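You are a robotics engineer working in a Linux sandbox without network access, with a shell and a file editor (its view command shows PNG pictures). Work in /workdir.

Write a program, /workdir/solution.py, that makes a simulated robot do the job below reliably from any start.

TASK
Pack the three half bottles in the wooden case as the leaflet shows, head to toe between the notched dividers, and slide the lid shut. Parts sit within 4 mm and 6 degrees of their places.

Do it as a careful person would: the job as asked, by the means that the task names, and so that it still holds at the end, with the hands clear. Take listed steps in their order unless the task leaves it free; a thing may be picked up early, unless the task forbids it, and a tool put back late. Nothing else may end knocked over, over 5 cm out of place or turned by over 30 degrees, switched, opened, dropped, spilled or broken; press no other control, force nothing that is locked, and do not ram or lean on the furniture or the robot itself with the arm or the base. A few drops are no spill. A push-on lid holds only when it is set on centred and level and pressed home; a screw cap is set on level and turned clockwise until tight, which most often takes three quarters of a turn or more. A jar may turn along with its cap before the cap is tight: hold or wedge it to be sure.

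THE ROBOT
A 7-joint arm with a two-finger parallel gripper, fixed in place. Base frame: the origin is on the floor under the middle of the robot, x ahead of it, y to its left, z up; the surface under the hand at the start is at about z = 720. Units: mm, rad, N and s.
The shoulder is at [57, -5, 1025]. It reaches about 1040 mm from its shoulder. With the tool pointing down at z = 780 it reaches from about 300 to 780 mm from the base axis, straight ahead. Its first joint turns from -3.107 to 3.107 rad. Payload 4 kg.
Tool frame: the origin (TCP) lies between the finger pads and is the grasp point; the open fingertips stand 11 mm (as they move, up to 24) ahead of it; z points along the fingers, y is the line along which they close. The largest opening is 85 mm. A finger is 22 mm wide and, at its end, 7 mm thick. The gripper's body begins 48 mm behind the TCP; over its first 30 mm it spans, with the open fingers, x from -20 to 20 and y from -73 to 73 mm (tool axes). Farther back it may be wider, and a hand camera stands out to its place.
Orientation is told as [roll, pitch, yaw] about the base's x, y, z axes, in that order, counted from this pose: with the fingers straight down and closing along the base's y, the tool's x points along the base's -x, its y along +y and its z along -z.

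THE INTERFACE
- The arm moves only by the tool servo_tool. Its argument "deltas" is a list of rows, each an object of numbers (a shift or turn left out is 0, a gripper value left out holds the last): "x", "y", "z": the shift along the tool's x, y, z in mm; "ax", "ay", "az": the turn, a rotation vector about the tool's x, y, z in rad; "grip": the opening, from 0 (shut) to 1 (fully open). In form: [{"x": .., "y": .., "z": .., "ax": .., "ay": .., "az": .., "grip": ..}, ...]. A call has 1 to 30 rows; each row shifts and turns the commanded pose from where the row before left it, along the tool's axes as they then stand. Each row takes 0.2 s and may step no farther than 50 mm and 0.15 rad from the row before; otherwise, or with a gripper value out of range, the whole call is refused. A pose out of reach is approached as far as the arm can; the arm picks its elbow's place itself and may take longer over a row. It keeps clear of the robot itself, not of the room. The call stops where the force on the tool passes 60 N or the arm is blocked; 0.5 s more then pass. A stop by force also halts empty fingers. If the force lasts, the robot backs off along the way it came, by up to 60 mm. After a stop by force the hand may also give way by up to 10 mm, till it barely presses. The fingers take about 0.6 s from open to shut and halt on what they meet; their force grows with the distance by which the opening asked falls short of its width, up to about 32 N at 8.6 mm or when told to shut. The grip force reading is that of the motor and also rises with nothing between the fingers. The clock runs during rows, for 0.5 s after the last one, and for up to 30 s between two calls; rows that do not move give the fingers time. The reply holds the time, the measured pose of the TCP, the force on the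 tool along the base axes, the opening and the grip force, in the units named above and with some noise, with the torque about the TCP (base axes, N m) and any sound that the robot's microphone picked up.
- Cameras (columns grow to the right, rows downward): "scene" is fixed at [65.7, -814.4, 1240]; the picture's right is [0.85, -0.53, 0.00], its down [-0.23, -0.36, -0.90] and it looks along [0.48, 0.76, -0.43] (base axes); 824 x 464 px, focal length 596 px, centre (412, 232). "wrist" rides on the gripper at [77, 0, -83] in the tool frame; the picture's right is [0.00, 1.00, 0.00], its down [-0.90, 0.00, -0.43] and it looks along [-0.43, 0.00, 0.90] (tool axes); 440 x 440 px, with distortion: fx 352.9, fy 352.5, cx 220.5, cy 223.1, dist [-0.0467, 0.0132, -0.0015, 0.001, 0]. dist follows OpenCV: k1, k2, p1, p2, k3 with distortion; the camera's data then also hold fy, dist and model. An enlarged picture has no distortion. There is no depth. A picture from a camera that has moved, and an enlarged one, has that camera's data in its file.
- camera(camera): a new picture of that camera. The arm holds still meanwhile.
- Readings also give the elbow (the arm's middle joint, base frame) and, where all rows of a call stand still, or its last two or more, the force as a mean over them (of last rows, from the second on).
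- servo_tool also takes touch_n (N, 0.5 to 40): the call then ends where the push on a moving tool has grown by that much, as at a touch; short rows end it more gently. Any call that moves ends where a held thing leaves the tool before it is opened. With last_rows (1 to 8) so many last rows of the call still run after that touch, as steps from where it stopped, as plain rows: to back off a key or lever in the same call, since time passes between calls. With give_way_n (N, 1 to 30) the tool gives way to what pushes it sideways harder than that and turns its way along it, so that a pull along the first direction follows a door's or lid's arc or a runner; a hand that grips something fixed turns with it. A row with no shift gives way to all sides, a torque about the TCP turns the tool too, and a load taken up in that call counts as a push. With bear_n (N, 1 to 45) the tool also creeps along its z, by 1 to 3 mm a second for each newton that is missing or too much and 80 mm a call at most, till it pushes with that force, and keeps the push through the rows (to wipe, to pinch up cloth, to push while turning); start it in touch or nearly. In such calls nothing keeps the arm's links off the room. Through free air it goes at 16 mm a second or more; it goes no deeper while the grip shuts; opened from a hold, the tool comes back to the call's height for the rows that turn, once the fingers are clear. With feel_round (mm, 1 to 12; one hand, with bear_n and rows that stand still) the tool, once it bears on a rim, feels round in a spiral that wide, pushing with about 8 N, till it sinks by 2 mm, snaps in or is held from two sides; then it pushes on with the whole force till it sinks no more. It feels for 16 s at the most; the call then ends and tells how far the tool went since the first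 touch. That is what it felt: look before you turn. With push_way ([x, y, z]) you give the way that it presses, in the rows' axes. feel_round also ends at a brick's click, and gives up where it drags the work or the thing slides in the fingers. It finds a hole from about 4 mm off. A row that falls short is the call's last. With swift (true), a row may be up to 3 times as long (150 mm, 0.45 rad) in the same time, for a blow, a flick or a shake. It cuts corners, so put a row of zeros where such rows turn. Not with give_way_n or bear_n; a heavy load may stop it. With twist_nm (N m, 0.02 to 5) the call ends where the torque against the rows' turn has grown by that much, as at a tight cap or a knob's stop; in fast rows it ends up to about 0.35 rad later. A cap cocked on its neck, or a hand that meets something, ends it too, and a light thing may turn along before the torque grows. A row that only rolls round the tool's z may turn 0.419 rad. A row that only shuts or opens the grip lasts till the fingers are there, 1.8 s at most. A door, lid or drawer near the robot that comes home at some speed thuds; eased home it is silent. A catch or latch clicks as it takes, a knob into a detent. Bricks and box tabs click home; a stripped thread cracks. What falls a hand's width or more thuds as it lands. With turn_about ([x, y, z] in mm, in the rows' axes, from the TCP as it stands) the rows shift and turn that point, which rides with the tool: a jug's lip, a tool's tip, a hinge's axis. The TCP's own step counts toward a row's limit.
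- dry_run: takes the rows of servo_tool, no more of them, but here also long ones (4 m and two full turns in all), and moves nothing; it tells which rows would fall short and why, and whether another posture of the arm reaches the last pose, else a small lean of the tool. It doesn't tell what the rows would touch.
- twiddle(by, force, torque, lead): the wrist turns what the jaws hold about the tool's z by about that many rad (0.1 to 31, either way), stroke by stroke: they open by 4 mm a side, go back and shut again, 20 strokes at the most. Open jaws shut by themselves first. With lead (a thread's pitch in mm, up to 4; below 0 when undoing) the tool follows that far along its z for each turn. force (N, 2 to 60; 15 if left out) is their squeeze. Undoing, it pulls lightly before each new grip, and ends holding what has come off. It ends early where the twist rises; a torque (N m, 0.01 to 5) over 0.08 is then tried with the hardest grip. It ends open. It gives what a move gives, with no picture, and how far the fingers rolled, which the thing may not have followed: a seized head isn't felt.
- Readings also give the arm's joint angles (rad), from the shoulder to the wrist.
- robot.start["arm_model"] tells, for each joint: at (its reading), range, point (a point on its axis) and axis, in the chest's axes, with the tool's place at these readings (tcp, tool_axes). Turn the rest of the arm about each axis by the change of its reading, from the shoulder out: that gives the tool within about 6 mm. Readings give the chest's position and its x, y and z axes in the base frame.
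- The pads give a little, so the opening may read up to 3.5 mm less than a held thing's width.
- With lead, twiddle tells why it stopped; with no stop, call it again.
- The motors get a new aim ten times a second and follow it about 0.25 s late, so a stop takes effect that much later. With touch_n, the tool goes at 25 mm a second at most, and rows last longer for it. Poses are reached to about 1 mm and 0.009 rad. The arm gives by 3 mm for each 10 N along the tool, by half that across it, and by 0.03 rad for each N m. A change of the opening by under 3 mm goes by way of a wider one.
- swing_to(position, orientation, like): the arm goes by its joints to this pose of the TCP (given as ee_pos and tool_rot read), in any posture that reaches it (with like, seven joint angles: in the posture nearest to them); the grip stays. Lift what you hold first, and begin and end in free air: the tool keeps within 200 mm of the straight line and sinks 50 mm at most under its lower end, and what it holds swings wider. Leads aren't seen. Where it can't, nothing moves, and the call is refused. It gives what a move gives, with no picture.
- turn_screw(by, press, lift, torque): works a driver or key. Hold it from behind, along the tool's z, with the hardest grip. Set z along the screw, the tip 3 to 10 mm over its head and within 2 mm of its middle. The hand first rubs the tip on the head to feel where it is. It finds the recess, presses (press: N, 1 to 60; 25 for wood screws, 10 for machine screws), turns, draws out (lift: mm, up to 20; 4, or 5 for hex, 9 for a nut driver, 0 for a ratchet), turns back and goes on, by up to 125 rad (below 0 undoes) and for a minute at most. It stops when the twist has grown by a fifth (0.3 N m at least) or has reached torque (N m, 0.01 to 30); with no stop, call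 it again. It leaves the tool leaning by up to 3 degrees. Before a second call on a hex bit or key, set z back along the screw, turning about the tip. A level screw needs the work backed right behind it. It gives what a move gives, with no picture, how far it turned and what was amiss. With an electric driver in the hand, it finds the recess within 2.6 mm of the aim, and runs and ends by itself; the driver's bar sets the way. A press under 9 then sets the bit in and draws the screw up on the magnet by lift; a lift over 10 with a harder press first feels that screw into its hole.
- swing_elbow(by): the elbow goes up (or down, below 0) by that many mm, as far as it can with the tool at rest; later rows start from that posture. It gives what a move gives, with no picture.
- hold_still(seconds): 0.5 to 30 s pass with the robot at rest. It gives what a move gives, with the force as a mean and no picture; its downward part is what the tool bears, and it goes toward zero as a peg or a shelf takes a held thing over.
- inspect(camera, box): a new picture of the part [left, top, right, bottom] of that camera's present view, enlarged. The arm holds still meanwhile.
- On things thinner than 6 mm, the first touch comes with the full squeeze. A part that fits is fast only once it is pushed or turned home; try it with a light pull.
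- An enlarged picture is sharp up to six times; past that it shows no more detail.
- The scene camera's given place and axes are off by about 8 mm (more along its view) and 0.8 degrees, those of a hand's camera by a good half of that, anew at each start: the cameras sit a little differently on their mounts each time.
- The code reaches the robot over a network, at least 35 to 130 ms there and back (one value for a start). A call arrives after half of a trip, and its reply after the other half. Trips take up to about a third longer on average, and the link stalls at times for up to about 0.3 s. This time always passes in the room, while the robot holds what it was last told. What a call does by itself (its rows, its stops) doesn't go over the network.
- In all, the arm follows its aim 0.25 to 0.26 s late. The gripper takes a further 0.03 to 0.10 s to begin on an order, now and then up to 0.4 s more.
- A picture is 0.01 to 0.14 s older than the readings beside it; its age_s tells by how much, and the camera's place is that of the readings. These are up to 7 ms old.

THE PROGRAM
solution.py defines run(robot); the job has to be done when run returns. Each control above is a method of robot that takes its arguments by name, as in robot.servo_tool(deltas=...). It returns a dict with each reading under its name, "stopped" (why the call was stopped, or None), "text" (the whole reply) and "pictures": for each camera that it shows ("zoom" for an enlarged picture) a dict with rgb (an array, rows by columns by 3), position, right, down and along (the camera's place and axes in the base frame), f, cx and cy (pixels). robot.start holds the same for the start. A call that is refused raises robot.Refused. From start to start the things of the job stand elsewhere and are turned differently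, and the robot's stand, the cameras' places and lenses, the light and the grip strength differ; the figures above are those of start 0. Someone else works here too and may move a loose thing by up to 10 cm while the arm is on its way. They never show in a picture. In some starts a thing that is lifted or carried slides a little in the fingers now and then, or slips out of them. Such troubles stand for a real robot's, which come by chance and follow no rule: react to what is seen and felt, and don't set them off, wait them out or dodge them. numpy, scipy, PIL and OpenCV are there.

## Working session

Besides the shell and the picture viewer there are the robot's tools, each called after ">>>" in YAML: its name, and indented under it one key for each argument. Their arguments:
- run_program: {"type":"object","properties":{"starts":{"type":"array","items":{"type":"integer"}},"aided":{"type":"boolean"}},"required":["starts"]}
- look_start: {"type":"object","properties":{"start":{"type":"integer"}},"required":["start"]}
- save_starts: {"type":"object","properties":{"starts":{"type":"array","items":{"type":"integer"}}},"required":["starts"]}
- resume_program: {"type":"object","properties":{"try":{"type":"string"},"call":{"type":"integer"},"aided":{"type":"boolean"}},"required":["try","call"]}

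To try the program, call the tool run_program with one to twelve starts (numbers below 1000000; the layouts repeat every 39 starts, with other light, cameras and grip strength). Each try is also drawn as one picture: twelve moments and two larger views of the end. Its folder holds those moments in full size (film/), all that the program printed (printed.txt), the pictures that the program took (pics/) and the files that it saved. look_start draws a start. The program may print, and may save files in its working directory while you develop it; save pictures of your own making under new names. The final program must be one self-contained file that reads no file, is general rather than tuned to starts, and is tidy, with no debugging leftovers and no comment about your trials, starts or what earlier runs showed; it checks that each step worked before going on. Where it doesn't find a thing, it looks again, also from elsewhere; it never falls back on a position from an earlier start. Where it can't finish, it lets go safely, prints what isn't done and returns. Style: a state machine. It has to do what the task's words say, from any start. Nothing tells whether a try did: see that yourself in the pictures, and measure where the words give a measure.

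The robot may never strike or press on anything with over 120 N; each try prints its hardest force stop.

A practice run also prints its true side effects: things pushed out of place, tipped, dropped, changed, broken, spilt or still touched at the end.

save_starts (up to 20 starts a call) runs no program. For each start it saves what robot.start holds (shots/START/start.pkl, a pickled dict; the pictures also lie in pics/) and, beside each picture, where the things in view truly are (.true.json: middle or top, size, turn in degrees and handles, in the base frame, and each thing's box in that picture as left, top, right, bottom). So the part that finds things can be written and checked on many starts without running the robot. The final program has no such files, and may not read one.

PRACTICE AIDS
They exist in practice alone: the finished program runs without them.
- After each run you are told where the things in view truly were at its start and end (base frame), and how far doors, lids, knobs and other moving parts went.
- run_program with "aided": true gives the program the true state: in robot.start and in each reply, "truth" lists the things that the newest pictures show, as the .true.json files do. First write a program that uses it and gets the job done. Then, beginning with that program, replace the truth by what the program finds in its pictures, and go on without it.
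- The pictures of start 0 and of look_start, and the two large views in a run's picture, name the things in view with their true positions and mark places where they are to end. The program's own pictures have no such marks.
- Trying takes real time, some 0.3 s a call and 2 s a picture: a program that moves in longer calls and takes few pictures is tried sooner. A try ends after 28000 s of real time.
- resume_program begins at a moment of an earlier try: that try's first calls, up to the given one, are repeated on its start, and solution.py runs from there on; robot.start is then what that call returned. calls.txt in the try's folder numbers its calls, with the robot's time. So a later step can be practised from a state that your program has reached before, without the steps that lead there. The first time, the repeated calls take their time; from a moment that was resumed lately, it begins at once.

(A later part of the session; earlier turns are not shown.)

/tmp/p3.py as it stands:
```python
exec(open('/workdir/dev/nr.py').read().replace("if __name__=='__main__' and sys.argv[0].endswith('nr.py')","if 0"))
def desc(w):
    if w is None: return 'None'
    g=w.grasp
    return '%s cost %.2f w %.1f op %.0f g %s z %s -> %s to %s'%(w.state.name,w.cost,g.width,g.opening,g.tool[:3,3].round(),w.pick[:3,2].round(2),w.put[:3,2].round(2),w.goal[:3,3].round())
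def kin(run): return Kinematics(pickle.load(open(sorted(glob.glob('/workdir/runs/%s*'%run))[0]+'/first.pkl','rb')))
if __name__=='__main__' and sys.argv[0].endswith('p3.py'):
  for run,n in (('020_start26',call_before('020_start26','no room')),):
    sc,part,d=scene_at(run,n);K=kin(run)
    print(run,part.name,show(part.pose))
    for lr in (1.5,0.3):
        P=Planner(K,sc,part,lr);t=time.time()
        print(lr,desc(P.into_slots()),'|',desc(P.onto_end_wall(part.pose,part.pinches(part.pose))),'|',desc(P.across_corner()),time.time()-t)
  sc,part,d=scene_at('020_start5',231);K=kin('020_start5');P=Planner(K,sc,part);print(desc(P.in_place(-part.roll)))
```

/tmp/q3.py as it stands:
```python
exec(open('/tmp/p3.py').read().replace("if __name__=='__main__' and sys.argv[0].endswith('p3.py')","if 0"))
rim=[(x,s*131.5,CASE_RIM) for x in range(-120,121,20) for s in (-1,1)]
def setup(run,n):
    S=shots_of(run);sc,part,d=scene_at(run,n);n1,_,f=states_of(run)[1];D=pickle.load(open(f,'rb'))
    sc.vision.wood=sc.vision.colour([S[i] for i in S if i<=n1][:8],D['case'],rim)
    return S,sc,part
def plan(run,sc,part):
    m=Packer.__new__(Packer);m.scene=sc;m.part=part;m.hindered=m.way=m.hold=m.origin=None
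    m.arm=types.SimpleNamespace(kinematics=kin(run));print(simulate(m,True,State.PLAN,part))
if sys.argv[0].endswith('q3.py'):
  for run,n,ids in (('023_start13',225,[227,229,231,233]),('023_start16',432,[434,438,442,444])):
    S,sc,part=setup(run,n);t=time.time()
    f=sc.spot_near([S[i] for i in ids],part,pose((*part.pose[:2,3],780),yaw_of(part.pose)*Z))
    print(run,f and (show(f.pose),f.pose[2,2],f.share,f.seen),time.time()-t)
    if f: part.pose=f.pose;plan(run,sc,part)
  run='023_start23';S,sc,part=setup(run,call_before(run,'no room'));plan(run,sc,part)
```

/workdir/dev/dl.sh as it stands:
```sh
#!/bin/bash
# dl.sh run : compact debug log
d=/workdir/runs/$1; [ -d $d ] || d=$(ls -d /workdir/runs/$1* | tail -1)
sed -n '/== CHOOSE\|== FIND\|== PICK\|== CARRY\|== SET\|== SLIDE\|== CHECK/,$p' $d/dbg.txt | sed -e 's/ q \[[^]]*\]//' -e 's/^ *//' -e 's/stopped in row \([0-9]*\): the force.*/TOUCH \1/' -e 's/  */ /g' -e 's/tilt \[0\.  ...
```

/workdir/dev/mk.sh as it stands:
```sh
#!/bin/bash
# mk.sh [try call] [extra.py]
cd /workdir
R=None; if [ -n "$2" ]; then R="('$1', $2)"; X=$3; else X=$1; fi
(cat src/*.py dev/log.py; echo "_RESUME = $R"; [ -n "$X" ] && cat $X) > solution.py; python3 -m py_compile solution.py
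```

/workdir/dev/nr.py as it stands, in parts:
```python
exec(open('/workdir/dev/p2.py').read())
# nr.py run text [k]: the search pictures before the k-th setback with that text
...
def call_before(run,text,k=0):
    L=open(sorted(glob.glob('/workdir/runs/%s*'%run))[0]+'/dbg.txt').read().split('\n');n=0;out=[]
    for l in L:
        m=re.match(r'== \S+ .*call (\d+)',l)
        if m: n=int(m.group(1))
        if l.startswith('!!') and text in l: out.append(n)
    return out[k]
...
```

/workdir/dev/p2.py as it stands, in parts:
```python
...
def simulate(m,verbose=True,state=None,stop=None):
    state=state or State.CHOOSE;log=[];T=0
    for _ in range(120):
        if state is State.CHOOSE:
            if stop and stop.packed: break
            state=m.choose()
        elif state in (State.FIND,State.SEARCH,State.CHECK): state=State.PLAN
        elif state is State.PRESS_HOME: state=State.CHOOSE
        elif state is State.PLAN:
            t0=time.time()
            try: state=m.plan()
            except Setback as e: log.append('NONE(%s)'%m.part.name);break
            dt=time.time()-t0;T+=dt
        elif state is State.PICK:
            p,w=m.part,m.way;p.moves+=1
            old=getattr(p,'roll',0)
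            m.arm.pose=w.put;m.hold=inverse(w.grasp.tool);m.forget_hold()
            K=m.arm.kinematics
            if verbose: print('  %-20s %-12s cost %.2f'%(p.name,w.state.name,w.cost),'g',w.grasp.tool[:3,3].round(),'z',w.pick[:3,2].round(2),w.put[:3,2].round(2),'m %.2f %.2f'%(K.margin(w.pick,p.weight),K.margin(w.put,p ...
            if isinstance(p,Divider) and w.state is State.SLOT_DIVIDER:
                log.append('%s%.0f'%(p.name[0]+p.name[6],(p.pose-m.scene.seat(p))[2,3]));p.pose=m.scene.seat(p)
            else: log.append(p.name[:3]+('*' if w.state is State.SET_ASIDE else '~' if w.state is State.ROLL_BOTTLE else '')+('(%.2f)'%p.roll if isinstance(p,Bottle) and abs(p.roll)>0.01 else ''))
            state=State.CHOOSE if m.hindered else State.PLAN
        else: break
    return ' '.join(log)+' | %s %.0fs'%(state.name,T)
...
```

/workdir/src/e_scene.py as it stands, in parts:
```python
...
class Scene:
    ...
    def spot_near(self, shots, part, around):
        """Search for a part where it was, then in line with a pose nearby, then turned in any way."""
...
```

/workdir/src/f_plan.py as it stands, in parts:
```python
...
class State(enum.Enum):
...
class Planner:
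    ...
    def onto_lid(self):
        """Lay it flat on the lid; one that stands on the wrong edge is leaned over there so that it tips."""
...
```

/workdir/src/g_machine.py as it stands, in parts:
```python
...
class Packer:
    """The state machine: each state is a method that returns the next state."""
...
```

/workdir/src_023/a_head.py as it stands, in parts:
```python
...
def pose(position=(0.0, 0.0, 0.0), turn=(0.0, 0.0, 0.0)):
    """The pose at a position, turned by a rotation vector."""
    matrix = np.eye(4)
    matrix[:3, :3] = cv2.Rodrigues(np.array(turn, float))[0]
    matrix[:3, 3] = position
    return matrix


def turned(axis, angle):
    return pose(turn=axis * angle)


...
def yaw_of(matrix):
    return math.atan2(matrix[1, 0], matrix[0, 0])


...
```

```bash
cd /workdir && top -bn1 | head -12; python3 - <<'EOF'
p='/workdir/dev/p2.py';s=open(p).read()
s=s.replace("""            K=m.arm.kinematics
""","""            K=m.arm.kinematics
            if isinstance(p,Divider) and -0.95<p.pose[2,2]<-0.8:
                p.pose=pose((*p.pose[:2,3],756),yaw_of(p.pose)*Z)@turned(X,math.copysign(math.pi/2,p.pose[2,1]))
""").replace("range(120)","range(60 if stop is None else 14)")
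open(p,'w').write(s)
EOF
cat > /tmp/q4.py <<'EOF'
exec(open('/tmp/q3.py').read())
run='023_start13';S,sc,part=setup(run,225);part.pose=pose((517.9,233.44,738.8),math.radians(83.5)*Z)@turned(X,math.pi);plan(run,sc,part)
run='023_start23';S,sc,part=setup(run,call_before(run,'no room'));plan(run,sc,part)
import cProfile,pstats
run='023_start13';S,sc,part=setup(run,225)
cProfile.run("sc.spot_near([S[i] for i in [227,229,231,233]],part,pose((*part.pose[:2,3],780),yaw_of(part.pose)*Z))",'/tmp/prof')
pstats.Stats('/tmp/prof').sort_stats('tottime').print_stats(8)
EOF
time python3 /tmp/q4.py | cut -c1-180
```

```text
top - 03:50:15 up  9:12,  0 users,  load average: 0.78, 0.83, 1.15
Tasks: 72 total, 1 running, 71 sleep, 0 d-sleep, 0 stopped, 0 zombie
%Cpu(s):  2.4 us,  2.4 sy,  0.0 ni, 95.2 id,  0.0 wa,  0.0 hi,  0.0 si,  0.0 st 
MiB Mem :   3987.3 total,   3340.4 free,    378.1 used,    513.3 buff/cache     
MiB Swap:      0.0 total,      0.0 free,      0.0 used.   3609.1 avail Mem 

  PID USER      PR  NI    VIRT    RES    SHR S  %CPU  %MEM     TIME+ COMMAND
  442 root      20   0   39040  22616   5544 S   4.9   0.6   5:55.62 python3.13
 6824 root      20   0       0      0      0 I   4.9   0.0   1:20.42 kdamond.0
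    1 root      10 -10   69144  14248   9980 S   0.0   0.3   3:04.43 process_a+
    2 root      20   0       0      0      0 S   0.0   0.0   0:00.01 kthreadd
    3 root      20   0       0      0      0 S   0.0   0.0   0:00.00 pool_work+
  upper dark divider   SET_ASIDE    cost 0.20 g [ 29.   0. -28.] z [ 0.  0. -1.] [ 0.34  0.34 -0.88] m 0.44 0.80 to [ 666. -306.  756.] yaw 135 roll 0.00 2.6s
  upper dark divider   SET_ASIDE    cost -0.17 g [29. 20.  0.] z [-0.  0. -1.] [-0. -0. -1.] m 0.73 0.69 to [595.  60. 821.] yaw -137 roll 0.00 2.6s
  upper dark divider   SET_ASIDE    cost 1.14 g [115.  -0.  28.] z [ 0.68 -0.74 -0.  ] [-0.  0. -1.] m 0.39 0.72 to [659. 124. 836.] yaw 178 roll 0.00 0.4s
  upper dark divider   SLOT_DIVIDER cost 0.53 g [-36.   0.  29.] z [ 0.25 -0.01 -0.97] [ 0.25 -0.01 -0.97] m 0.62 0.46 to [657.  74. 783.] yaw 178 roll 0.00 0.0s
upp* upp* upp* ud0 | CHOOSE 6s
  upper dark divider   SET_ASIDE    cost 1.27 g [115.  -0. -25.] z [ 0.68 -0.   -0.73] [ 0.34 -0.34 -0.88] m 0.43 0.33 to [ 666. -306.  756.] yaw 45 roll 0.00 6.1s
  upper dark divider   SET_ASIDE    cost -0.14 g [-30.  20.   0.] z [ 0.  0. -1.] [-0. -0. -1.] m 0.58 0.81 to [597.  63. 821.] yaw -136 roll 0.00 1.7s
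  upper dark divider   SET_ASIDE    cost 1.17 g [115.  -0.  28.] z [ 0.7  -0.71 -0.  ] [-0.  0. -1.] m 0.38 0.73 to [659. 129. 836.] yaw 179 roll 0.00 0.4s
  upper dark divider   SLOT_DIVIDER cost 0.53 g [-36.   0.  29.] z [ 0.25 -0.   -0.97] [ 0.25 -0.   -0.97] m 0.62 0.48 to [658.  79. 783.] yaw 179 roll 0.00 0.0s
upp* upp* upp* ud0 | CHOOSE 8s
Tue Dec 22 03:53:17 2026    /tmp/prof

         5299970 function calls (5299930 primitive calls) in 165.951 seconds

   Ordered by: internal time
   List reduced from 290 to 8 due to restriction <8>

   ncalls  tottime  percall  cumtime  percall filename:lineno(function)
    10362   94.145    0.009   94.145    0.009 {built-in method scipy.fft._pocketfft.pypocketfft.c2c}
   233657   14.984    0.000   14.984    0.000 {method 'reduce' of 'numpy.ufunc' objects}
       10   14.925    1.492  145.174   14.517 /workdir/src/c_vision.py:410(search)
    11302    8.933    0.001    8.933    0.001 {built-in method scipy.ndimage._nd_image.geometric_transform}
    29028    5.139    0.000   18.014    0.001 /workdir/src/c_vision.py:57(behind_boxes)
    42178    4.215    0.000    5.866    0.000 /workdir/src/c_vision.py:19(project)
   120903    2.647    0.000    2.702    0.000 /workdir/src/a_head.py:59(carried)
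   200510    2.365    0.000    2.365    0.000 {built-in method numpy.zeros}


real	3m2.210s
user	3m1.021s
sys	0m1.255s
```

```bash
cd /workdir && (cat dev/drill.py; echo "_DO = (0, 1, 2, 3, 4); _DROP = (2, 3, 4)") > /tmp/dB.py; dev/mk.sh /tmp/dB.py
```

```text
(no output)
```

>>> run_program:
  starts: [3,7,10,12,15,19,22,25,26,29,31,33]
  aided: true

```text
start 3: the program ran to its end; ended at 2241 s after 918 calls; force stops 0; side effects: case wide on the floor; picture: runs/024_start3/film.png
truly, at the start (base frame, mm): wooden case middle [555.0, -2.0, 769.0], turned -96.0 degrees; wide notched divider middle [460.0, 300.0, 745.0], turned -90.0 degrees; wide notched divider middle [500.0, 300.0, 745.0], turned -90.0 degrees; narrow notched divider middle [460.0, -300.0, 745.0], turned -90.0 degrees; narrow notched divider middle [500.0, -300.0, 745.0], turned -90.0 degrees; red wine half bottle middle [734.0, 300.0, 763.0], turned 180.0 degrees; white wine half bottle middle [660.0, 300.0, 763.0], turned 0.0 degrees; rose wine half bottle middle [586.0, 300.0, 763.0], turned 180.0 degrees; sliding lid middle [667.0, -314.0, 757.0], turned -90.0 degrees
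truly, at the end (base frame, mm): wooden case middle [556.0, -2.0, 769.0], turned -96.0 degrees; wide notched divider middle [563.0, 78.0, 745.0], turned 174.0 degrees; wide notched divider middle [135.0, 518.0, 4.0], turned 165.0 degrees; narrow notched divider middle [548.0, -82.0, 745.0], turned -6.0 degrees; narrow notched divider middle [500.0, -300.0, 745.0], turned -90.0 degrees; red wine half bottle middle [482.0, 5.0, 763.0], turned -5.0 degrees; white wine half bottle middle [616.0, 163.0, 750.0], turned -96.0 degrees; rose wine half bottle middle [629.0, -8.0, 763.0], turned 174.0 degrees; sliding lid middle [667.0, -314.0, 757.0], turned -90.0 degrees; leaflet middle [923.0, 208.0, 853.0], turned -86.0 degrees
carry, rose bottle: (test drop)
carry, red bottle: (test drop)
carry, white bottle: (test drop)
plan, white bottle: there is no room to grip it
plan, white bottle: there is no room to grip it
plan, white bottle: there is no room to grip it
plan, white bottle: there is no room to grip it
plan, white bottle: there is no room to grip it
plan, white bottle: there is no room to grip it
RESULT 0:ok/1/0 1:ok/1/0 2:ok/11/1 3:ok/16/1 4:FAIL/2/7
Not packed: white bottle.

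start 7: the program ran to its end; ended at 1888 s after 816 calls; force stops 0; side effects: none; picture: runs/024_start7/film.png
truly, at the start (base frame, mm): wooden case middle [551.0, 5.0, 769.0], turned -91.0 degrees; wide notched divider middle [410.0, 300.0, 745.0], turned -90.0 degrees; wide notched divider middle [450.0, 300.0, 745.0], turned -90.0 degrees; narrow notched divider middle [410.0, -300.0, 745.0], turned -90.0 degrees; narrow notched divider middle [450.0, -300.0, 745.0], turned -90.0 degrees; red wine half bottle middle [684.0, 300.0, 763.0], turned 180.0 degrees; white wine half bottle middle [610.0, 300.0, 763.0], turned 0.0 degrees; rose wine half bottle middle [536.0, 300.0, 763.0], turned 180.0 degrees; sliding lid middle [617.0, -314.0, 757.0], turned -90.0 degrees
truly, at the end (base frame, mm): wooden case middle [552.0, 6.0, 769.0], turned -91.0 degrees; wide notched divider middle [553.0, 86.0, 745.0], turned 179.0 degrees; wide notched divider middle [450.0, 300.0, 745.0], turned -90.0 degrees; narrow notched divider middle [551.0, -74.0, 745.0], turned -1.0 degrees; narrow notched divider middle [450.0, -300.0, 745.0], turned -90.0 degrees; red wine half bottle middle [478.0, 8.0, 763.0], turned -1.0 degrees; white wine half bottle middle [552.0, 5.0, 763.0], turned -1.0 degrees; rose wine half bottle middle [626.0, 7.0, 763.0], turned 179.0 degrees; sliding lid middle [617.0, -314.0, 757.0], turned -90.0 degrees
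carry, rose bottle: (test drop)
carry, red bottle: (test drop)
RESULT 0:ok/1/0 1:ok/1/0 2:ok/13/1 3:ok/17/1 4:ok/1/0
The case is packed and shut.

start 10: the program ran to its end; ended at 1880 s after 836 calls; force stops 0; side effects: none; picture: runs/024_start10/film.png
truly, at the start (base frame, mm): wooden case middle [622.0, 152.0, 769.0], turned -96.0 degrees; wide notched divider middle [460.0, 450.0, 745.0], turned -90.0 degrees; wide notched divider middle [500.0, 450.0, 745.0], turned -90.0 degrees; narrow notched divider middle [460.0, -150.0, 745.0], turned -90.0 degrees; narrow notched divider middle [500.0, -150.0, 745.0], turned -90.0 degrees; red wine half bottle middle [734.0, 450.0, 763.0], turned 180.0 degrees; white wine half bottle middle [660.0, 450.0, 763.0], turned 0.0 degrees; rose wine half bottle middle [586.0, 450.0, 763.0], turned 180.0 degrees; sliding lid middle [667.0, -164.0, 757.0], turned -90.0 degrees
truly, at the end (base frame, mm): wooden case middle [622.0, 153.0, 769.0], turned -96.0 degrees; wide notched divider middle [631.0, 232.0, 745.0], turned 174.0 degrees; wide notched divider middle [500.0, 450.0, 745.0], turned -90.0 degrees; narrow notched divider middle [614.0, 72.0, 745.0], turned 174.0 degrees; narrow notched divider middle [500.0, -150.0, 745.0], turned -90.0 degrees; red wine half bottle middle [549.0, 160.0, 763.0], turned -6.0 degrees; white wine half bottle middle [622.0, 151.0, 763.0], turned -6.0 degrees; rose wine half bottle middle [696.0, 146.0, 763.0], turned 174.0 degrees; sliding lid middle [667.0, -164.0, 757.0], turned -90.0 degrees; leaflet middle [916.0, 201.0, 853.0], turned -87.0 degrees
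carry, rose bottle: (test drop)
carry, red bottle: (test drop)
carry, white bottle: (test drop)
RESULT 0:ok/1/0 1:ok/1/0 2:ok/9/1 3:ok/17/1 4:ok/3/1
The case is packed and shut.

start 12: the program ran to its end; ended at 811 s after 360 calls; force stops 0; side effects: none; picture: runs/024_start12/film.png
truly, at the start (base frame, mm): wooden case middle [517.0, 62.0, 769.0], turned -90.0 degrees; wide notched divider middle [360.0, 350.0, 745.0], turned -90.0 degrees; wide notched divider middle [400.0, 350.0, 745.0], turned -90.0 degrees; narrow notched divider middle [360.0, -250.0, 745.0], turned -90.0 degrees; narrow notched divider middle [400.0, -250.0, 745.0], turned -90.0 degrees; red wine half bottle middle [634.0, 350.0, 763.0], turned 180.0 degrees; white wine half bottle middle [560.0, 350.0, 763.0], turned 0.0 degrees; rose wine half bottle middle [486.0, 350.0, 763.0], turned 180.0 degrees; sliding lid middle [567.0, -264.0, 757.0], turned -90.0 degrees
truly, at the end (base frame, mm): wooden case middle [518.0, 64.0, 769.0], turned -90.0 degrees; wide notched divider middle [518.0, 144.0, 745.0], turned 180.0 degrees; wide notched divider middle [400.0, 350.0, 745.0], turned -90.0 degrees; narrow notched divider middle [517.0, -17.0, 745.0], turned 0.0 degrees; narrow notched divider middle [400.0, -250.0, 745.0], turned -90.0 degrees; red wine half bottle middle [444.0, 65.0, 763.0], turned 180.0 degrees; white wine half bottle middle [518.0, 64.0, 763.0], turned 0.0 degrees; rose wine half bottle middle [592.0, 65.0, 763.0], turned 180.0 degrees; sliding lid middle [567.0, -264.0, 757.0], turned -90.0 degrees; leaflet middle [825.0, 53.0, 853.0], turned -90.0 degrees
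carry, rose bottle: (test drop)
seat_bottle, white bottle: (test drop)
RESULT 0:ok/1/0 1:ok/1/0 2:ok/7/1 3:ok/3/0 4:ok/2/1
The case is packed and shut.

start 15: the program ran to its end; ended at 1372 s after 611 calls; force stops 0; side effects: none; picture: runs/024_start15/film.png
truly, at the start (base frame, mm): wooden case middle [597.0, 101.0, 769.0], turned -92.0 degrees; wide notched divider middle [460.0, 400.0, 745.0], turned -90.0 degrees; wide notched divider middle [500.0, 400.0, 745.0], turned -90.0 degrees; narrow notched divider middle [460.0, -200.0, 745.0], turned -90.0 degrees; narrow notched divider middle [500.0, -200.0, 745.0], turned -90.0 degrees; red wine half bottle middle [734.0, 400.0, 763.0], turned 180.0 degrees; white wine half bottle middle [660.0, 400.0, 763.0], turned 0.0 degrees; rose wine half bottle middle [586.0, 400.0, 763.0], turned 180.0 degrees; sliding lid middle [667.0, -214.0, 757.0], turned -90.0 degrees
truly, at the end (base frame, mm): wooden case middle [597.0, 102.0, 769.0], turned -92.0 degrees; wide notched divider middle [600.0, 182.0, 745.0], turned 178.0 degrees; wide notched divider middle [500.0, 400.0, 745.0], turned -90.0 degrees; narrow notched divider middle [594.0, 22.0, 745.0], turned 178.0 degrees; narrow notched divider middle [500.0, -200.0, 745.0], turned -90.0 degrees; red wine half bottle middle [523.0, 105.0, 763.0], turned 178.0 degrees; white wine half bottle middle [597.0, 102.0, 763.0], turned -2.0 degrees; rose wine half bottle middle [671.0, 100.0, 763.0], turned 178.0 degrees; sliding lid middle [667.0, -214.0, 757.0], turned -90.0 degrees
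carry, rose bottle: (test drop)
carry, red bottle: (test drop)
carry, white bottle: (test drop)
RESULT 0:ok/1/0 1:ok/1/0 2:ok/6/1 3:ok/14/1 4:ok/3/1
The case is packed and shut.

start 19: the program ran to its end; ended at 1836 s after 834 calls; force stops 0; side effects: none; picture: runs/024_start19/film.png
truly, at the start (base frame, mm): wooden case middle [643.0, 45.0, 769.0], turned -91.0 degrees; wide notched divider middle [510.0, 350.0, 745.0], turned -90.0 degrees; wide notched divider middle [550.0, 350.0, 745.0], turned -90.0 degrees; narrow notched divider middle [510.0, -250.0, 745.0], turned -90.0 degrees; narrow notched divider middle [550.0, -250.0, 745.0], turned -90.0 degrees; red wine half bottle middle [784.0, 350.0, 763.0], turned 180.0 degrees; white wine half bottle middle [710.0, 350.0, 763.0], turned 0.0 degrees; rose wine half bottle middle [636.0, 350.0, 763.0], turned 180.0 degrees; sliding lid middle [717.0, -264.0, 757.0], turned -90.0 degrees
truly, at the end (base frame, mm): wooden case middle [643.0, 45.0, 769.0], turned -91.0 degrees; wide notched divider middle [644.0, 125.0, 745.0], turned 179.0 degrees; wide notched divider middle [550.0, 350.0, 745.0], turned -90.0 degrees; narrow notched divider middle [642.0, -35.0, 745.0], turned 179.0 degrees; narrow notched divider middle [550.0, -250.0, 745.0], turned -90.0 degrees; red wine half bottle middle [569.0, 46.0, 763.0], turned -1.0 degrees; white wine half bottle middle [643.0, 44.0, 763.0], turned -1.0 degrees; rose wine half bottle middle [717.0, 45.0, 763.0], turned 179.0 degrees; sliding lid middle [717.0, -264.0, 757.0], turned -90.0 degrees
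slot_divider, lower dark divider: it does not go down the slots
slot_divider, lower dark divider: it does not go down the slots
slot_divider, lower pale divider: it left the fingers
carry, rose bottle: (test drop)
carry, red bottle: (test drop)
carry, white bottle: (test drop)
carry, white bottle: it left the fingers
RESULT 0:ok/3/2 1:ok/1/1 2:ok/6/1 3:ok/17/1 4:ok/4/2
The case is packed and shut.

start 22: the program ran to its end; ended at 1182 s after 508 calls; force stops 0; side effects: none; picture: runs/024_start22/film.png
truly, at the start (base frame, mm): wooden case middle [551.0, 153.0, 769.0], turned -90.0 degrees; wide notched divider middle [410.0, 450.0, 745.0], turned -90.0 degrees; wide notched divider middle [450.0, 450.0, 745.0], turned -90.0 degrees; narrow notched divider middle [410.0, -150.0, 745.0], turned -90.0 degrees; narrow notched divider middle [450.0, -150.0, 745.0], turned -90.0 degrees; red wine half bottle middle [684.0, 450.0, 763.0], turned 180.0 degrees; white wine half bottle middle [610.0, 450.0, 763.0], turned 0.0 degrees; rose wine half bottle middle [536.0, 450.0, 763.0], turned 180.0 degrees; sliding lid middle [617.0, -164.0, 757.0], turned -90.0 degrees
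truly, at the end (base frame, mm): wooden case middle [551.0, 154.0, 769.0], turned -90.0 degrees; wide notched divider middle [552.0, 234.0, 745.0], turned 180.0 degrees; wide notched divider middle [450.0, 450.0, 745.0], turned -90.0 degrees; narrow notched divider middle [551.0, 74.0, 745.0], turned 180.0 degrees; narrow notched divider middle [450.0, -150.0, 745.0], turned -90.0 degrees; red wine half bottle middle [477.0, 154.0, 763.0], turned 180.0 degrees; white wine half bottle middle [551.0, 153.0, 763.0], turned 0.0 degrees; rose wine half bottle middle [625.0, 156.0, 763.0], turned 180.0 degrees; sliding lid middle [617.0, -164.0, 757.0], turned -90.0 degrees
carry, rose bottle: (test drop)
carry, red bottle: (test drop)
carry, white bottle: (test drop)
RESULT 0:ok/1/0 1:ok/1/0 2:ok/9/1 3:ok/5/1 4:ok/3/1
The case is packed and shut.

start 25: the program ran to its end; ended at 1726 s after 786 calls; force stops 0; side effects: none; picture: runs/024_start25/film.png
truly, at the start (base frame, mm): wooden case middle [576.0, 97.0, 769.0], turned -86.0 degrees; wide notched divider middle [460.0, 400.0, 745.0], turned -90.0 degrees; wide notched divider middle [500.0, 400.0, 745.0], turned -90.0 degrees; narrow notched divider middle [460.0, -200.0, 745.0], turned -90.0 degrees; narrow notched divider middle [500.0, -200.0, 745.0], turned -90.0 degrees; red wine half bottle middle [734.0, 400.0, 763.0], turned 180.0 degrees; white wine half bottle middle [660.0, 400.0, 763.0], turned 0.0 degrees; rose wine half bottle middle [586.0, 400.0, 763.0], turned 180.0 degrees; sliding lid middle [667.0, -214.0, 757.0], turned -90.0 degrees
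truly, at the end (base frame, mm): wooden case middle [578.0, 97.0, 769.0], turned -86.0 degrees; wide notched divider middle [573.0, 177.0, 745.0], turned -176.0 degrees; wide notched divider middle [500.0, 400.0, 745.0], turned -90.0 degrees; narrow notched divider middle [584.0, 18.0, 745.0], turned -176.0 degrees; narrow notched divider middle [500.0, -200.0, 745.0], turned -90.0 degrees; red wine half bottle middle [504.0, 92.0, 763.0], turned -176.0 degrees; white wine half bottle middle [578.0, 95.0, 763.0], turned 4.0 degrees; rose wine half bottle middle [652.0, 102.0, 763.0], turned -176.0 degrees; sliding lid middle [667.0, -214.0, 757.0], turned -90.0 degrees
carry, rose bottle: (test drop)
carry, red bottle: (test drop)
carry, red bottle: the arm fell short: out of reach
carry, white bottle: (test drop)
RESULT 0:ok/1/0 1:ok/1/0 2:ok/14/1 3:ok/15/2 4:ok/3/1
The case is packed and shut.

start 26: the program ran to its end; ended at 1335 s after 577 calls; force stops 0; side effects: none; picture: runs/024_start26/film.png
truly, at the start (base frame, mm): wooden case middle [544.0, 108.0, 769.0], turned 87.0 degrees; wide notched divider middle [410.0, 400.0, 745.0], turned -90.0 degrees; wide notched divider middle [450.0, 400.0, 745.0], turned -90.0 degrees; narrow notched divider middle [410.0, -200.0, 745.0], turned -90.0 degrees; narrow notched divider middle [450.0, -200.0, 745.0], turned -90.0 degrees; red wine half bottle middle [684.0, 400.0, 763.0], turned 180.0 degrees; white wine half bottle middle [610.0, 400.0, 763.0], turned 0.0 degrees; rose wine half bottle middle [536.0, 400.0, 763.0], turned 180.0 degrees; sliding lid middle [617.0, -214.0, 757.0], turned -90.0 degrees
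truly, at the end (base frame, mm): wooden case middle [544.0, 106.0, 769.0], turned 86.0 degrees; wide notched divider middle [539.0, 26.0, 745.0], turned 176.0 degrees; wide notched divider middle [450.0, 400.0, 745.0], turned -90.0 degrees; narrow notched divider middle [549.0, 186.0, 745.0], turned 177.0 degrees; narrow notched divider middle [450.0, -200.0, 745.0], turned -90.0 degrees; red wine half bottle middle [618.0, 102.0, 763.0], turned -4.0 degrees; white wine half bottle middle [544.0, 107.0, 763.0], turned 176.0 degrees; rose wine half bottle middle [470.0, 110.0, 763.0], turned -4.0 degrees; sliding lid middle [617.0, -214.0, 757.0], turned -90.0 degrees
carry, rose bottle: (test drop)
carry, red bottle: (test drop)
RESULT 0:ok/1/0 1:ok/1/0 2:ok/14/1 3:ok/6/1 4:ok/2/0
The case is packed and shut.

start 29: the program ran to its end; ended at 1400 s after 583 calls; force stops 0; side effects: none; picture: runs/024_start29/film.png
truly, at the start (base frame, mm): wooden case middle [555.0, 13.0, 769.0], turned -178.0 degrees; wide notched divider middle [410.0, 300.0, 745.0], turned -90.0 degrees; wide notched divider middle [450.0, 300.0, 745.0], turned -90.0 degrees; narrow notched divider middle [410.0, -300.0, 745.0], turned -90.0 degrees; narrow notched divider middle [450.0, -300.0, 745.0], turned -90.0 degrees; red wine half bottle middle [684.0, 300.0, 763.0], turned 180.0 degrees; white wine half bottle middle [610.0, 300.0, 763.0], turned 0.0 degrees; rose wine half bottle middle [536.0, 300.0, 763.0], turned 180.0 degrees; sliding lid middle [617.0, -314.0, 757.0], turned -90.0 degrees
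truly, at the end (base frame, mm): wooden case middle [556.0, 12.0, 769.0], turned -178.0 degrees; wide notched divider middle [636.0, 14.0, 745.0], turned 92.0 degrees; wide notched divider middle [447.0, 300.0, 745.0], turned -90.0 degrees; narrow notched divider middle [477.0, 9.0, 745.0], turned 92.0 degrees; narrow notched divider middle [450.0, -300.0, 745.0], turned -90.0 degrees; red wine half bottle middle [554.0, 85.0, 763.0], turned 92.0 degrees; white wine half bottle middle [556.0, 12.0, 763.0], turned -88.0 degrees; rose wine half bottle middle [560.0, -62.0, 763.0], turned 92.0 degrees; sliding lid middle [617.0, -314.0, 757.0], turned -90.0 degrees; leaflet middle [860.0, 58.0, 853.0], turned -92.0 degrees
carry, rose bottle: (test drop)
carry, red bottle: (test drop)
carry, white bottle: (test drop)
RESULT 0:ok/1/0 1:ok/1/0 2:ok/8/1 3:ok/9/1 4:ok/3/1
The case is packed and shut.

start 31: the program ran to its end; ended at 1365 s after 570 calls; force stops 0; side effects: none; picture: runs/024_start31/film.png
truly, at the start (base frame, mm): wooden case middle [609.0, 6.0, 769.0], turned -90.0 degrees; wide notched divider middle [460.0, 300.0, 745.0], turned -90.0 degrees; wide notched divider middle [500.0, 300.0, 745.0], turned -90.0 degrees; narrow notched divider middle [460.0, -300.0, 745.0], turned -90.0 degrees; narrow notched divider middle [500.0, -300.0, 745.0], turned -90.0 degrees; red wine half bottle middle [734.0, 300.0, 763.0], turned 180.0 degrees; white wine half bottle middle [660.0, 300.0, 763.0], turned 0.0 degrees; rose wine half bottle middle [586.0, 300.0, 763.0], turned 180.0 degrees; sliding lid middle [667.0, -314.0, 757.0], turned -90.0 degrees
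truly, at the end (base frame, mm): wooden case middle [609.0, 6.0, 769.0], turned -89.0 degrees; wide notched divider middle [609.0, 87.0, 745.0], turned -179.0 degrees; wide notched divider middle [474.0, 301.0, 738.0], turned -93.0 degrees; narrow notched divider middle [610.0, -73.0, 745.0], turned 1.0 degrees; narrow notched divider middle [500.0, -300.0, 745.0], turned -90.0 degrees; red wine half bottle middle [536.0, 7.0, 763.0], turned -179.0 degrees; white wine half bottle middle [610.0, 5.0, 763.0], turned 1.0 degrees; rose wine half bottle middle [684.0, 9.0, 763.0], turned -179.0 degrees; sliding lid middle [667.0, -314.0, 757.0], turned -90.0 degrees; leaflet middle [917.0, 56.0, 853.0], turned -95.0 degrees
carry, rose bottle: (test drop)
carry, red bottle: (test drop)
carry, white bottle: (test drop)
RESULT 0:ok/1/0 1:ok/1/0 2:ok/13/1 3:ok/4/1 4:ok/4/1
The case is packed and shut.

start 33: the program ran to its end; ended at 1282 s after 548 calls; force stops 0; side effects: none; picture: runs/024_start33/film.png
truly, at the start (base frame, mm): wooden case middle [644.0, 96.0, 769.0], turned -97.0 degrees; wide notched divider middle [460.0, 400.0, 745.0], turned -90.0 degrees; wide notched divider middle [500.0, 400.0, 745.0], turned -90.0 degrees; narrow notched divider middle [460.0, -200.0, 745.0], turned -90.0 degrees; narrow notched divider middle [500.0, -200.0, 745.0], turned -90.0 degrees; red wine half bottle middle [734.0, 400.0, 763.0], turned 180.0 degrees; white wine half bottle middle [660.0, 400.0, 763.0], turned 0.0 degrees; rose wine half bottle middle [586.0, 400.0, 763.0], turned 180.0 degrees; sliding lid middle [667.0, -214.0, 757.0], turned -90.0 degrees
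truly, at the end (base frame, mm): wooden case middle [643.0, 97.0, 769.0], turned -96.0 degrees; wide notched divider middle [651.0, 176.0, 745.0], turned 174.0 degrees; wide notched divider middle [500.0, 400.0, 745.0], turned -90.0 degrees; narrow notched divider middle [633.0, 17.0, 745.0], turned 174.0 degrees; narrow notched divider middle [500.0, -200.0, 745.0], turned -90.0 degrees; red wine half bottle middle [568.0, 104.0, 763.0], turned 174.0 degrees; white wine half bottle middle [642.0, 97.0, 763.0], turned -6.0 degrees; rose wine half bottle middle [715.0, 89.0, 763.0], turned 174.0 degrees; sliding lid middle [667.0, -214.0, 757.0], turned -90.0 degrees
slot_divider, lower dark divider: it left the fingers
carry, rose bottle: (test drop)
seat_bottle, red bottle: (test drop)
carry, white bottle: (test drop)
RESULT 0:ok/1/1 1:ok/1/0 2:ok/8/1 3:ok/12/1 4:ok/3/1
The case is packed and shut.
```

```bash
cd /workdir; for r in 7 10 25; do echo "## $r"; dev/dl.sh 024_start$r | grep "^== PICK\|^!!\|^way\|^roll" | awk '/^== PICK/{p=$3} /^way/{printf "%s %s c%s to %s %s %s; ", p,substr($2,1,4),$4,$(NF-7),$(NF-6),$(NF-5)} /^roll/{printf "[%s %s>%s %s]\n",$2,$5,$7,$8} /^!!/{print}' | sed -n '/test drop/,$p' | cut -c1-110; done
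```

```text
## 7
rose SEAT c0.86 to [626.1 6.1 764.4]; !! (test drop)
[rose 0.00>-1.12 (0.54)]
rose ROLL c3.60 to 299.4 763. ]; [rose -1.01>-1.04 (0.61)]
rose ROLL c3.53 to 299.3 763. ]; [rose -0.94>-0.92 (0.64)]
rose ROLL c2.94 to 300. 763. ]; [rose -0.82>-0.84 (0.70)]
rose ROLL c3.03 to 299.3 763. ]; [rose -0.73>-0.72 (0.71)]
rose ROLL c2.33 to 300.7 763. ]; [rose -0.62>-0.62 (0.78)]
rose ROLL c1.73 to 300.6 763. ]; [rose -0.52>-0.52 (0.80)]
rose ROLL c1.73 to 301.1 763. ]; [rose -0.42>-0.42 (0.82)]
rose ROLL c1.13 to 301.3 763. ]; [rose -0.32>-0.30 (0.85)]
rose ROLL c1.13 to 301.6 763. ]; [rose -0.19>-0.20 (0.84)]
rose ROLL c0.60 to 300.7 763. ]; [rose -0.10>-0.08 (0.91)]
rose ROLL c0.53 to 301.2 763. ]; [rose 0.02>0.00 (0.93)]
rose SEAT c0.86 to 6.2 764.4] yaw; [rose 0.00>0.00 (0.88)]
[red 0.00>0.00 (0.90)]
red ROLL c4.10 to 300.3 763. ]; [red 0.10>0.10 (0.89)]
red ROLL c2.86 to 301.1 763. ]; [red 0.19>0.18 (0.80)]
red ROLL c2.25 to 301.5 763. ]; [red 0.28>0.28 (0.79)]
red SEAT c2.85 to 8.7 764.4] yaw; !! (test drop)
[red 0.04>-1.30 (0.14)]
red SEAT c1.43 to [477.9 7.7 764.4]; [red 3.00>-0.36 (0.12)]
red ROLL c8.70 to 763. ] yaw; [red 2.69>0.94 (0.12)]
red SEAT c1.17 to [478. 7.8 764.4]; [red 2.80>0.50 (0.13)]
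red SEAT c1.47 to 7.8 764.4] yaw; [red 2.80>0.50 (0.13)]
red ROLL c8.01 to 763. ] yaw; [red 2.50>0.48 (0.12)]
red SEAT c1.08 to [478. 7.7 764.4]; [red 2.60>0.92 (0.14)]
red SEAT c1.31 to [478. 8. 764.4]; [red 2.60>0.48 (0.12)]
red ROLL c7.43 to 763. ] yaw; [red 2.31>0.50 (0.13)]
red ROLL c6.63 to 763. ] yaw; [red 2.01>0.50 (0.14)]
red SEAT c1.43 to 7.7 764.4] yaw; [red 2.19>0.50 (0.13)]
red SEAT c1.30 to 7.7 764.4] yaw; [red 2.40>0.94 (0.12)]
red SEAT c1.27 to [478.2 8. 764.4]; [red 2.39>-0.36 (0.12)]
red SEAT c1.21 to [478. 8. 764.4]; [red 2.40>0.48 (0.11)]
[white 0.00>0.00 (0.96)]
white SEAT c1.60 to [552.1 6.6 764.4]; [white 0.00>0.00 (0.95)]
## 10
rose SEAT c0.28 to 144.6 763.4] yaw; !! (test drop)
[rose 0.00>-0.84 (0.69)]
rose ROLL c2.20 to 448.2 763. ]; [rose -0.73>-0.76 (0.71)]
rose ROLL c2.18 to 448.5 763. ]; [rose -0.66>-0.66 (0.74)]
rose ROLL c2.18 to 450. 763. ]; [rose -0.56>-0.54 (0.77)]
rose ROLL c1.60 to 450.9 763. ]; [rose -0.44>-0.40 (0.82)]
rose ROLL c0.98 to 451.9 763. ]; [rose -0.30>-0.30 (0.84)]
rose ROLL c0.98 to 451.2 763. ]; [rose -0.20>-0.20 (0.87)]
rose ROLL c0.38 to 452.2 763. ]; [rose -0.09>-0.08 (0.94)]
rose SEAT c0.59 to [695.1 144.6 763.4]; [rose -0.00>0.00 (0.93)]
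[red 0.00>0.02 (0.90)]
[white 0.00>0.00 (0.95)]
white SET_ c2.43 to 449.2 763. ]; [red 0.02>0.02 (0.87)]
red ROLL c2.61 to 449.5 763. ]; [red 0.32>-0.02 (0.87)]
red ROLL c2.60 to 448.9 763. ]; [red 0.28>0.24 (0.76)]
red ROLL c1.98 to 448.5 763. ]; [red 0.54>0.40 (0.74)]
red ROLL c1.39 to 448.6 763. ]; [red 0.70>0.72 (0.59)]
red ROLL c0.80 to 449.3 763. ]; [red 1.02>1.02 (0.55)]
red SEAT c0.95 to 160.1 763.4] yaw; !! (test drop)
[red 0.02>-1.18 (0.16)]
red SEAT c2.78 to [547.8 160. 763.4]; [red -3.00>0.54 (0.15)]
red SEAT c1.39 to [547.7 160. 763.4]; [red -3.00>-1.12 (0.18)]
red ROLL c9.02 to 159.8 763. ]; [red -2.90>0.54 (0.19)]
red SEAT c1.29 to [547.8 159.9 763.4]; [red -2.80>0.54 (0.22)]
red ROLL c8.49 to [546.6 160.2 759.5]; [red -2.71>0.54 (0.22)]
red SEAT c1.30 to [547.7 159.8 763.4]; [red -2.60>0.54 (0.22)]
red SEAT c1.32 to [547.8 159.7 763.4]; [red -2.60>0.56 (0.19)]
red SEAT c1.34 to [548. 159.7 763.4]; [red -2.60>0.54 (0.22)]
red SEAT c1.55 to [548. 159.7 763.4]; [red -2.60>0.54 (0.19)]
red SEAT c1.37 to [548. 159.9 763.4]; [red -2.60>0.56 (0.21)]
red SEAT c1.55 to 159.8 763.4] yaw; [red -2.60>0.54 (0.23)]
[white 0.40>0.40 (0.83)]
white SEAT c1.68 to 152.1 763.4] yaw; !! (test drop)
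[white 0.34>0.60 (0.80)]
white SEAT c1.62 to 152.1 763.4] yaw; [white -0.01>-0.02 (0.95)]
## 25
rose SEAT c0.69 to 103.3 763.9] yaw; !! (test drop)
[rose 0.00>-1.22 (0.23)]
rose SET_ c11.74 to 763. ] yaw; [rose -3.13>-1.24 (0.36)]
rose ROLL c3.38 to 400.2 763. ]; [rose -1.14>-1.14 (0.53)]
rose ROLL c3.38 to 400.1 763. ]; [rose -1.04>-1.04 (0.62)]
rose ROLL c2.78 to 400.5 763. ]; [rose -0.94>-0.94 (0.67)]
rose ROLL c2.78 to 399.2 763. ]; [rose -0.84>-0.84 (0.70)]
rose ROLL c2.78 to 400. 763. ]; [rose -0.74>-0.72 (0.72)]
rose ROLL c2.18 to 400.2 763. ]; [rose -0.61>-0.62 (0.77)]
rose ROLL c1.58 to 400.2 763. ]; [rose -0.51>-0.52 (0.79)]
rose ROLL c1.58 to 401. 763. ]; [rose -0.41>-0.40 (0.83)]
rose ROLL c0.98 to 401.5 763. ]; [rose -0.30>-0.30 (0.88)]
rose ROLL c0.98 to 401.4 763. ]; [rose -0.19>-0.20 (0.89)]
rose ROLL c0.38 to 401.7 763. ]; [rose -0.10>-0.12 (0.92)]
rose SEAT c1.16 to [651.2 103.2 763.9]; [rose 0.00>0.00 (0.90)]
[red 0.00>0.00 (0.91)]
[white 0.00>0.00 (0.94)]
white SET_ c2.47 to 400.1 763. ]; [red 0.00>0.02 (0.87)]
red ROLL c2.23 to 400.2 763. ]; [red 0.32>0.26 (0.75)]
red ROLL c1.63 to 763. ] yaw; [red 0.57>0.60 (0.68)]
red ROLL c0.44 to 763. ] yaw; [red 0.91>0.90 (0.58)]
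red SEAT c0.74 to 91.7 763.9] yaw; !! (test drop)
[red 0.69>-1.04 (0.47)]
red ROLL c5.18 to 385.3 763. ]; [red -0.73>-0.76 (0.61)]
red ROLL c4.58 to 385.1 763. ]; [red -0.46>-0.50 (0.65)]
red ROLL c3.98 to 763. ] yaw; [red -0.19>-0.20 (0.81)]
red ROLL c2.78 to 763. ] yaw; [red 0.11>0.10 (0.87)]
red ROLL c2.18 to 386.8 763. ]; [red 0.41>-0.06 (0.87)]
red ROLL c2.18 to 387.2 763. ]; [red 0.24>0.20 (0.81)]
red ROLL c1.58 to 763. ] yaw; [red 0.50>0.50 (0.71)]
red ROLL c0.98 to 763. ] yaw; [red 0.80>0.58 (0.71)]
red ROLL c0.38 to 763. ] yaw; [red 0.88>0.88 (0.61)]
red SEAT c0.66 to 92.2 763.9] yaw; !! the arm fell short: out of reach
[red 0.88>0.10 (0.82)]
red SEAT c0.65 to 91.9 763.9] yaw; [red -1.00>-1.02 (0.52)]
[white 0.20>0.28 (0.87)]
white SEAT c1.65 to 97.6 763.9] yaw; !! (test drop)
[white 0.28>-0.02 (0.94)]
white SEAT c1.94 to [577.4 97.7 763.9]; [white 0.00>0.00 (0.97)]
```

```bash
cd /workdir && (cat dev/drill.py; cat <<'EOF'
_DO = range(8); _DROP = (5, 6, 7, 7)
_pd0 = Packer.plan_divider
def _pd(self, planner):
    p = self.part
    if p.moves == 1 and not p.lower and abs(p.pose[2, 2]) < 0.5 and p.wood == 'pale':
        self.way = planner.onto_lid()
        if self.way: return State.PICK
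    return _pd0(self, planner)
Packer.plan_divider = _pd
EOF
) > /tmp/dC.py; sed -n '/== SLOT_DIVIDER lower dark/,/== RECOVER/p' runs/024_start19/dbg.txt | sed -e 's/^ *//' -e 's/stopped in row \([0-9]*\): the force.*/TOUCH \1/' | grep -v "^picture\|^settle" | cut -c1-190 | head -42; grep -B5 "fell short" runs/024_start25/dbg.txt | cut -c1-200
```

```text
== SLOT_DIVIDER lower dark divider call 32 t 92.0 real 206 cpu 30
fit lower dark divider [644.4 124.5 867.4] yaw -0.33 tilt [ 0.4 -0.2] share 0.93/46 wk 0.97 d [-0. -0. -0.] [0. 0. 0.]
fit case [643.2  44.1 720.4] yaw -90.64 tilt [0. 0.] share 0.99/106 wk 0.97 d [0.3 0.2 0. ] [0. 0. 0.]
send 34 t 93.3 [667.5 109.7 895.5] [-0.002, 0.253, 3.131] F [-0.1, -0.2, 0.2] T [-0.02, -0.05, -0.01] w 7.9 28.2 q [ 0.1  0.7 -0.1  1.4  0.2  0.8 -0.4] 
send 35 t 99.0 [667.3 109.8 866.6] [-0.002, 0.255, 3.131] F [-0.3, 0.4, 0.6] T [-0.01, -0.04, -0.04] w 7.9 27.9 q [ 0.1  0.7 -0.1  1.4  0.2  0.7 -0.4] TOUCH 26
levelled [0.1 0.  1.3] [ 0.1 -0.2  0.1]
send 36 t 100.4 [667.8 124.1 872.2] [-0.002, 0.253, 3.131] F [-0.4, 0.2, -0.6] T [0.02, 0.02, 0.0] w 7.9 28.3 q [ 0.2  0.7 -0.1  1.4  0.2  0.8 -0.4] 
fit lower dark divider [644.5 124.2 841.6] yaw -0.63 tilt [0.2 0. ] share 0.79/48 wk 0.54 d [ 0.3 -0.1 -0. ] [0. 0. 0.]
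fit case [643.   44.3 720.4] yaw -90.64 tilt [0. 0.] share 0.99/69 wk 0.97 d [-0.2 -0.2  0. ] [0. 0. 0.]
send 38 t 101.3 [666.6 124.  868.8] [-0.002, 0.253, 3.131] F [0.2, -0.8, -0.8] T [0.0, 0.01, -0.01] w 7.9 27.7 q [ 0.2  0.7 -0.1  1.4  0.2  0.8 -0.4] 
send 39 t 102.1 [666.4 124.  869.8] [-0.002, 0.253, 3.131] F [0.3, 0.0, 0.3] T [0.0, 0.0, -0.01] w 7.9 27.9 q [ 0.2  0.7 -0.1  1.4  0.2  0.8 -0.4] 
send 40 t 104.9 [667.7 123.9 859.5] [0.0, 0.234, 3.131] F [1.2, 0.2, 1.7] T [0.0, 0.26, 0.0] w 7.9 27.6 q [ 0.2  0.8 -0.1  1.4  0.2  0.8 -0.4] 
send 41 t 106.3 [667.6 124.  859.6] [0.0, 0.236, 3.131] F [1.1, -0.1, 1.7] T [0.02, 0.19, -0.01] w 7.9 27.4 q [ 0.2  0.8 -0.1  1.4  0.2  0.8 -0.4] 
entry off -0.8 pushed 1.2 rubs 0
!! it does not go down the slots
== RECOVER lower dark divider call 41 t 106.3 real 226 cpu 31
== SLOT_DIVIDER lower dark divider call 89 t 193.2 real 321 cpu 36
fit lower dark divider [643.9 125.4 865.6] yaw -0.54 tilt [-0.  -0.1] share 0.81/48 wk 0.97 d [-0. -0. -0.] [ 0. -0. -0.]
fit case [643.   44.7 720.4] yaw -90.60 tilt [0. 0.] share 0.99/106 wk 0.97 d [-0.2  0.  -0. ] [0. 0. 0.]
send 91 t 194.4 [668.  111.  895.6] [0.0, 0.249, 3.133] F [0.3, -0.2, 0.4] T [0.0, -0.02, 0.0] w 8.0 28.2 q [ 0.2  0.7 -0.1  1.4  0.2  0.8 -0.3] 
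send 92 t 199.9 [667.7 111.1 866.8] [0.001, 0.253, 3.133] F [0.2, 0.1, 0.8] T [0.0, 0.0, 0.03] w 8.0 27.8 q [ 0.2  0.7 -0.1  1.4  0.2  0.7 -0.3] TOUCH 25
levelled [ 0.5  0.6 -0.1] [-0.1 -0.1  0.1]
send 93 t 201.3 [667.3 124.9 872.2] [0.0, 0.253, 3.133] F [-0.6, -0.1, 0.5] T [0.0, -0.02, -0.01] w 8.0 27.7 q [ 0.2  0.7 -0.1  1.4  0.2  0.8 -0.3] 
fit lower dark divider [643.5 125.1 841.9] yaw -0.55 tilt [ 0.2 -0.1] share 0.81/48 wk 0.44 d [ 0.1 -0.1 -0. ] [0. 0. 0.]
fit case [642.8  44.5 720.4] yaw -90.60 tilt [0. 0.] share 0.99/71 wk 0.97 d [ 0.2 -0.2 -0. ] [0. 0. 0.]
send 95 t 202.2 [668.1 123.2 870.6] [0.0, 0.253, 3.133] F [0.0, 1.0, -0.6] T [0.0, 0.0, 0.01] w 8.0 27.5 q [ 0.2  0.7 -0.1  1.4  0.2  0.8 -0.3] 
send 96 t 202.9 [668.3 124.1 869.9] [0.001, 0.253, 3.133] F [0.1, 0.0, -0.4] T [-0.01, 0.02, 0.01] w 8.0 27.7 q [ 0.2  0.7 -0.1  1.4  0.2  0.8 -0.3] 
send 97 t 205.1 [668.2 124.8 864.8] [0.0, 0.253, 3.131] F [-1.2, 0.8, 1.0] T [0.01, -0.1, -0.02] w 8.0 27.8 q [ 0.2  0.7 -0.1  1.4  0.2  0.7 -0.4] TOUCH 8
send 98 t 206.4 [668.3 124.9 865. ] [0.0, 0.253, 3.133] F [-0.7, -0.2, 0.4] T [-0.01, -0.02, 0.01] w 8.0 27.9 q [ 0.2  0.7 -0.1  1.4  0.2  0.8 -0.3] 
entry off 0.1 pushed -0.0 rubs 0
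!! it does not go down the slots
== RECOVER lower dark divider call 98 t 206.4 real 339 cpu 37
== SLOT_DIVIDER lower dark divider call 148 t 293.6 real 449 cpu 41
fit lower dark divider [644.2 124.5 866.7] yaw -0.89 tilt [0.2 0.2] share 0.77/48 wk 1.00 d [-0.  -0.2  0. ] [0. 0. 0.]
fit case [643.1  44.5 720.4] yaw -90.61 tilt [0. 0.] share 0.99/106 wk 0.97 d [-0.1  0.2  0. ] [0. 0. 0.]
send 150 t 295.0 [667.6 109.8 895.5] [-0.004, 0.253, 3.125] F [-0.4, 0.0, 0.1] T [0.0, -0.01, 0.03] w 8.1 27.7 q [ 0.2  0.7 -0.   1.4  0.1  0.8 -0.3] 
send 151 t 300.3 [667.7 110.  866.7] [-0.004, 0.255, 3.125] F [-0.8, -0.5, 0.5] T [-0.01, -0.05, 0.03] w 8.1 27.5 q [ 0.2  0.7 -0.   1.4  0.1  0.7 -0.3] TOUCH 24
levelled [ 0.4 -0.2  1.3] [ 0.2 -0.2 -0.3]
send 152 t 301.7 [667.9 124.6 871.9] [0.002, 0.248, 3.127] F [0.3, 0.0, -0.3] T [-0.01, -0.02, 0.0] w 8.1 28.0 q [ 0.2  0.7 -0.   1.4  0.1  0.8 -0.3] 
fit lower dark divider [644.7 125.  842. ] yaw -0.80 tilt [-0.2 -0.1] share 0.92/48 wk 0.89 d [0.8 0.1 0. ] [ 0. -0.  0.]
fit case [643.1  44.6 720.4] yaw -90.61 tilt [0. 0.] share 0.99/69 wk 0.97 d [-0.1 -0.   0. ] [0. 0. 0.]
send 154 t 302.6 [668.  124.7 871.2] [0.002, 0.248, 3.127] F [-0.1, 0.9, -1.2] T [-0.01, 0.03, 0.02] w 8.1 28.0 q [ 0.2  0.7 -0.   1.4  0.1  0.8 -0.3] 
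      settle 0 [-0.6  0.7  0.3] [ 2. -1.  3.]
      send 646 t 1423.2 [730.  407.8 770.8] [0.503, 0.084, -1.513] F [-0.2, 0.3, -1.3] T [0.14, -0.08, 0.05] w 60.4 28.7 q [ 1.   1.3  0.9  1.  -1.   0.7  1.5] 
      picture, call 647
== CARRY red bottle call 647 t 1423.2 real 1740 cpu 181
      send 648 t 1425.8 [722.9 409.6 787.8] [0.476, 0.084, -1.514] F [-9.6, -0.3, -0.9] T [-0.01, 0.34, 0.18] w 58.2 28.9 q [ 1.   1.2  0.9  1.  -0.9  0.8  1.5] 
!! the arm fell short: out of reach
```

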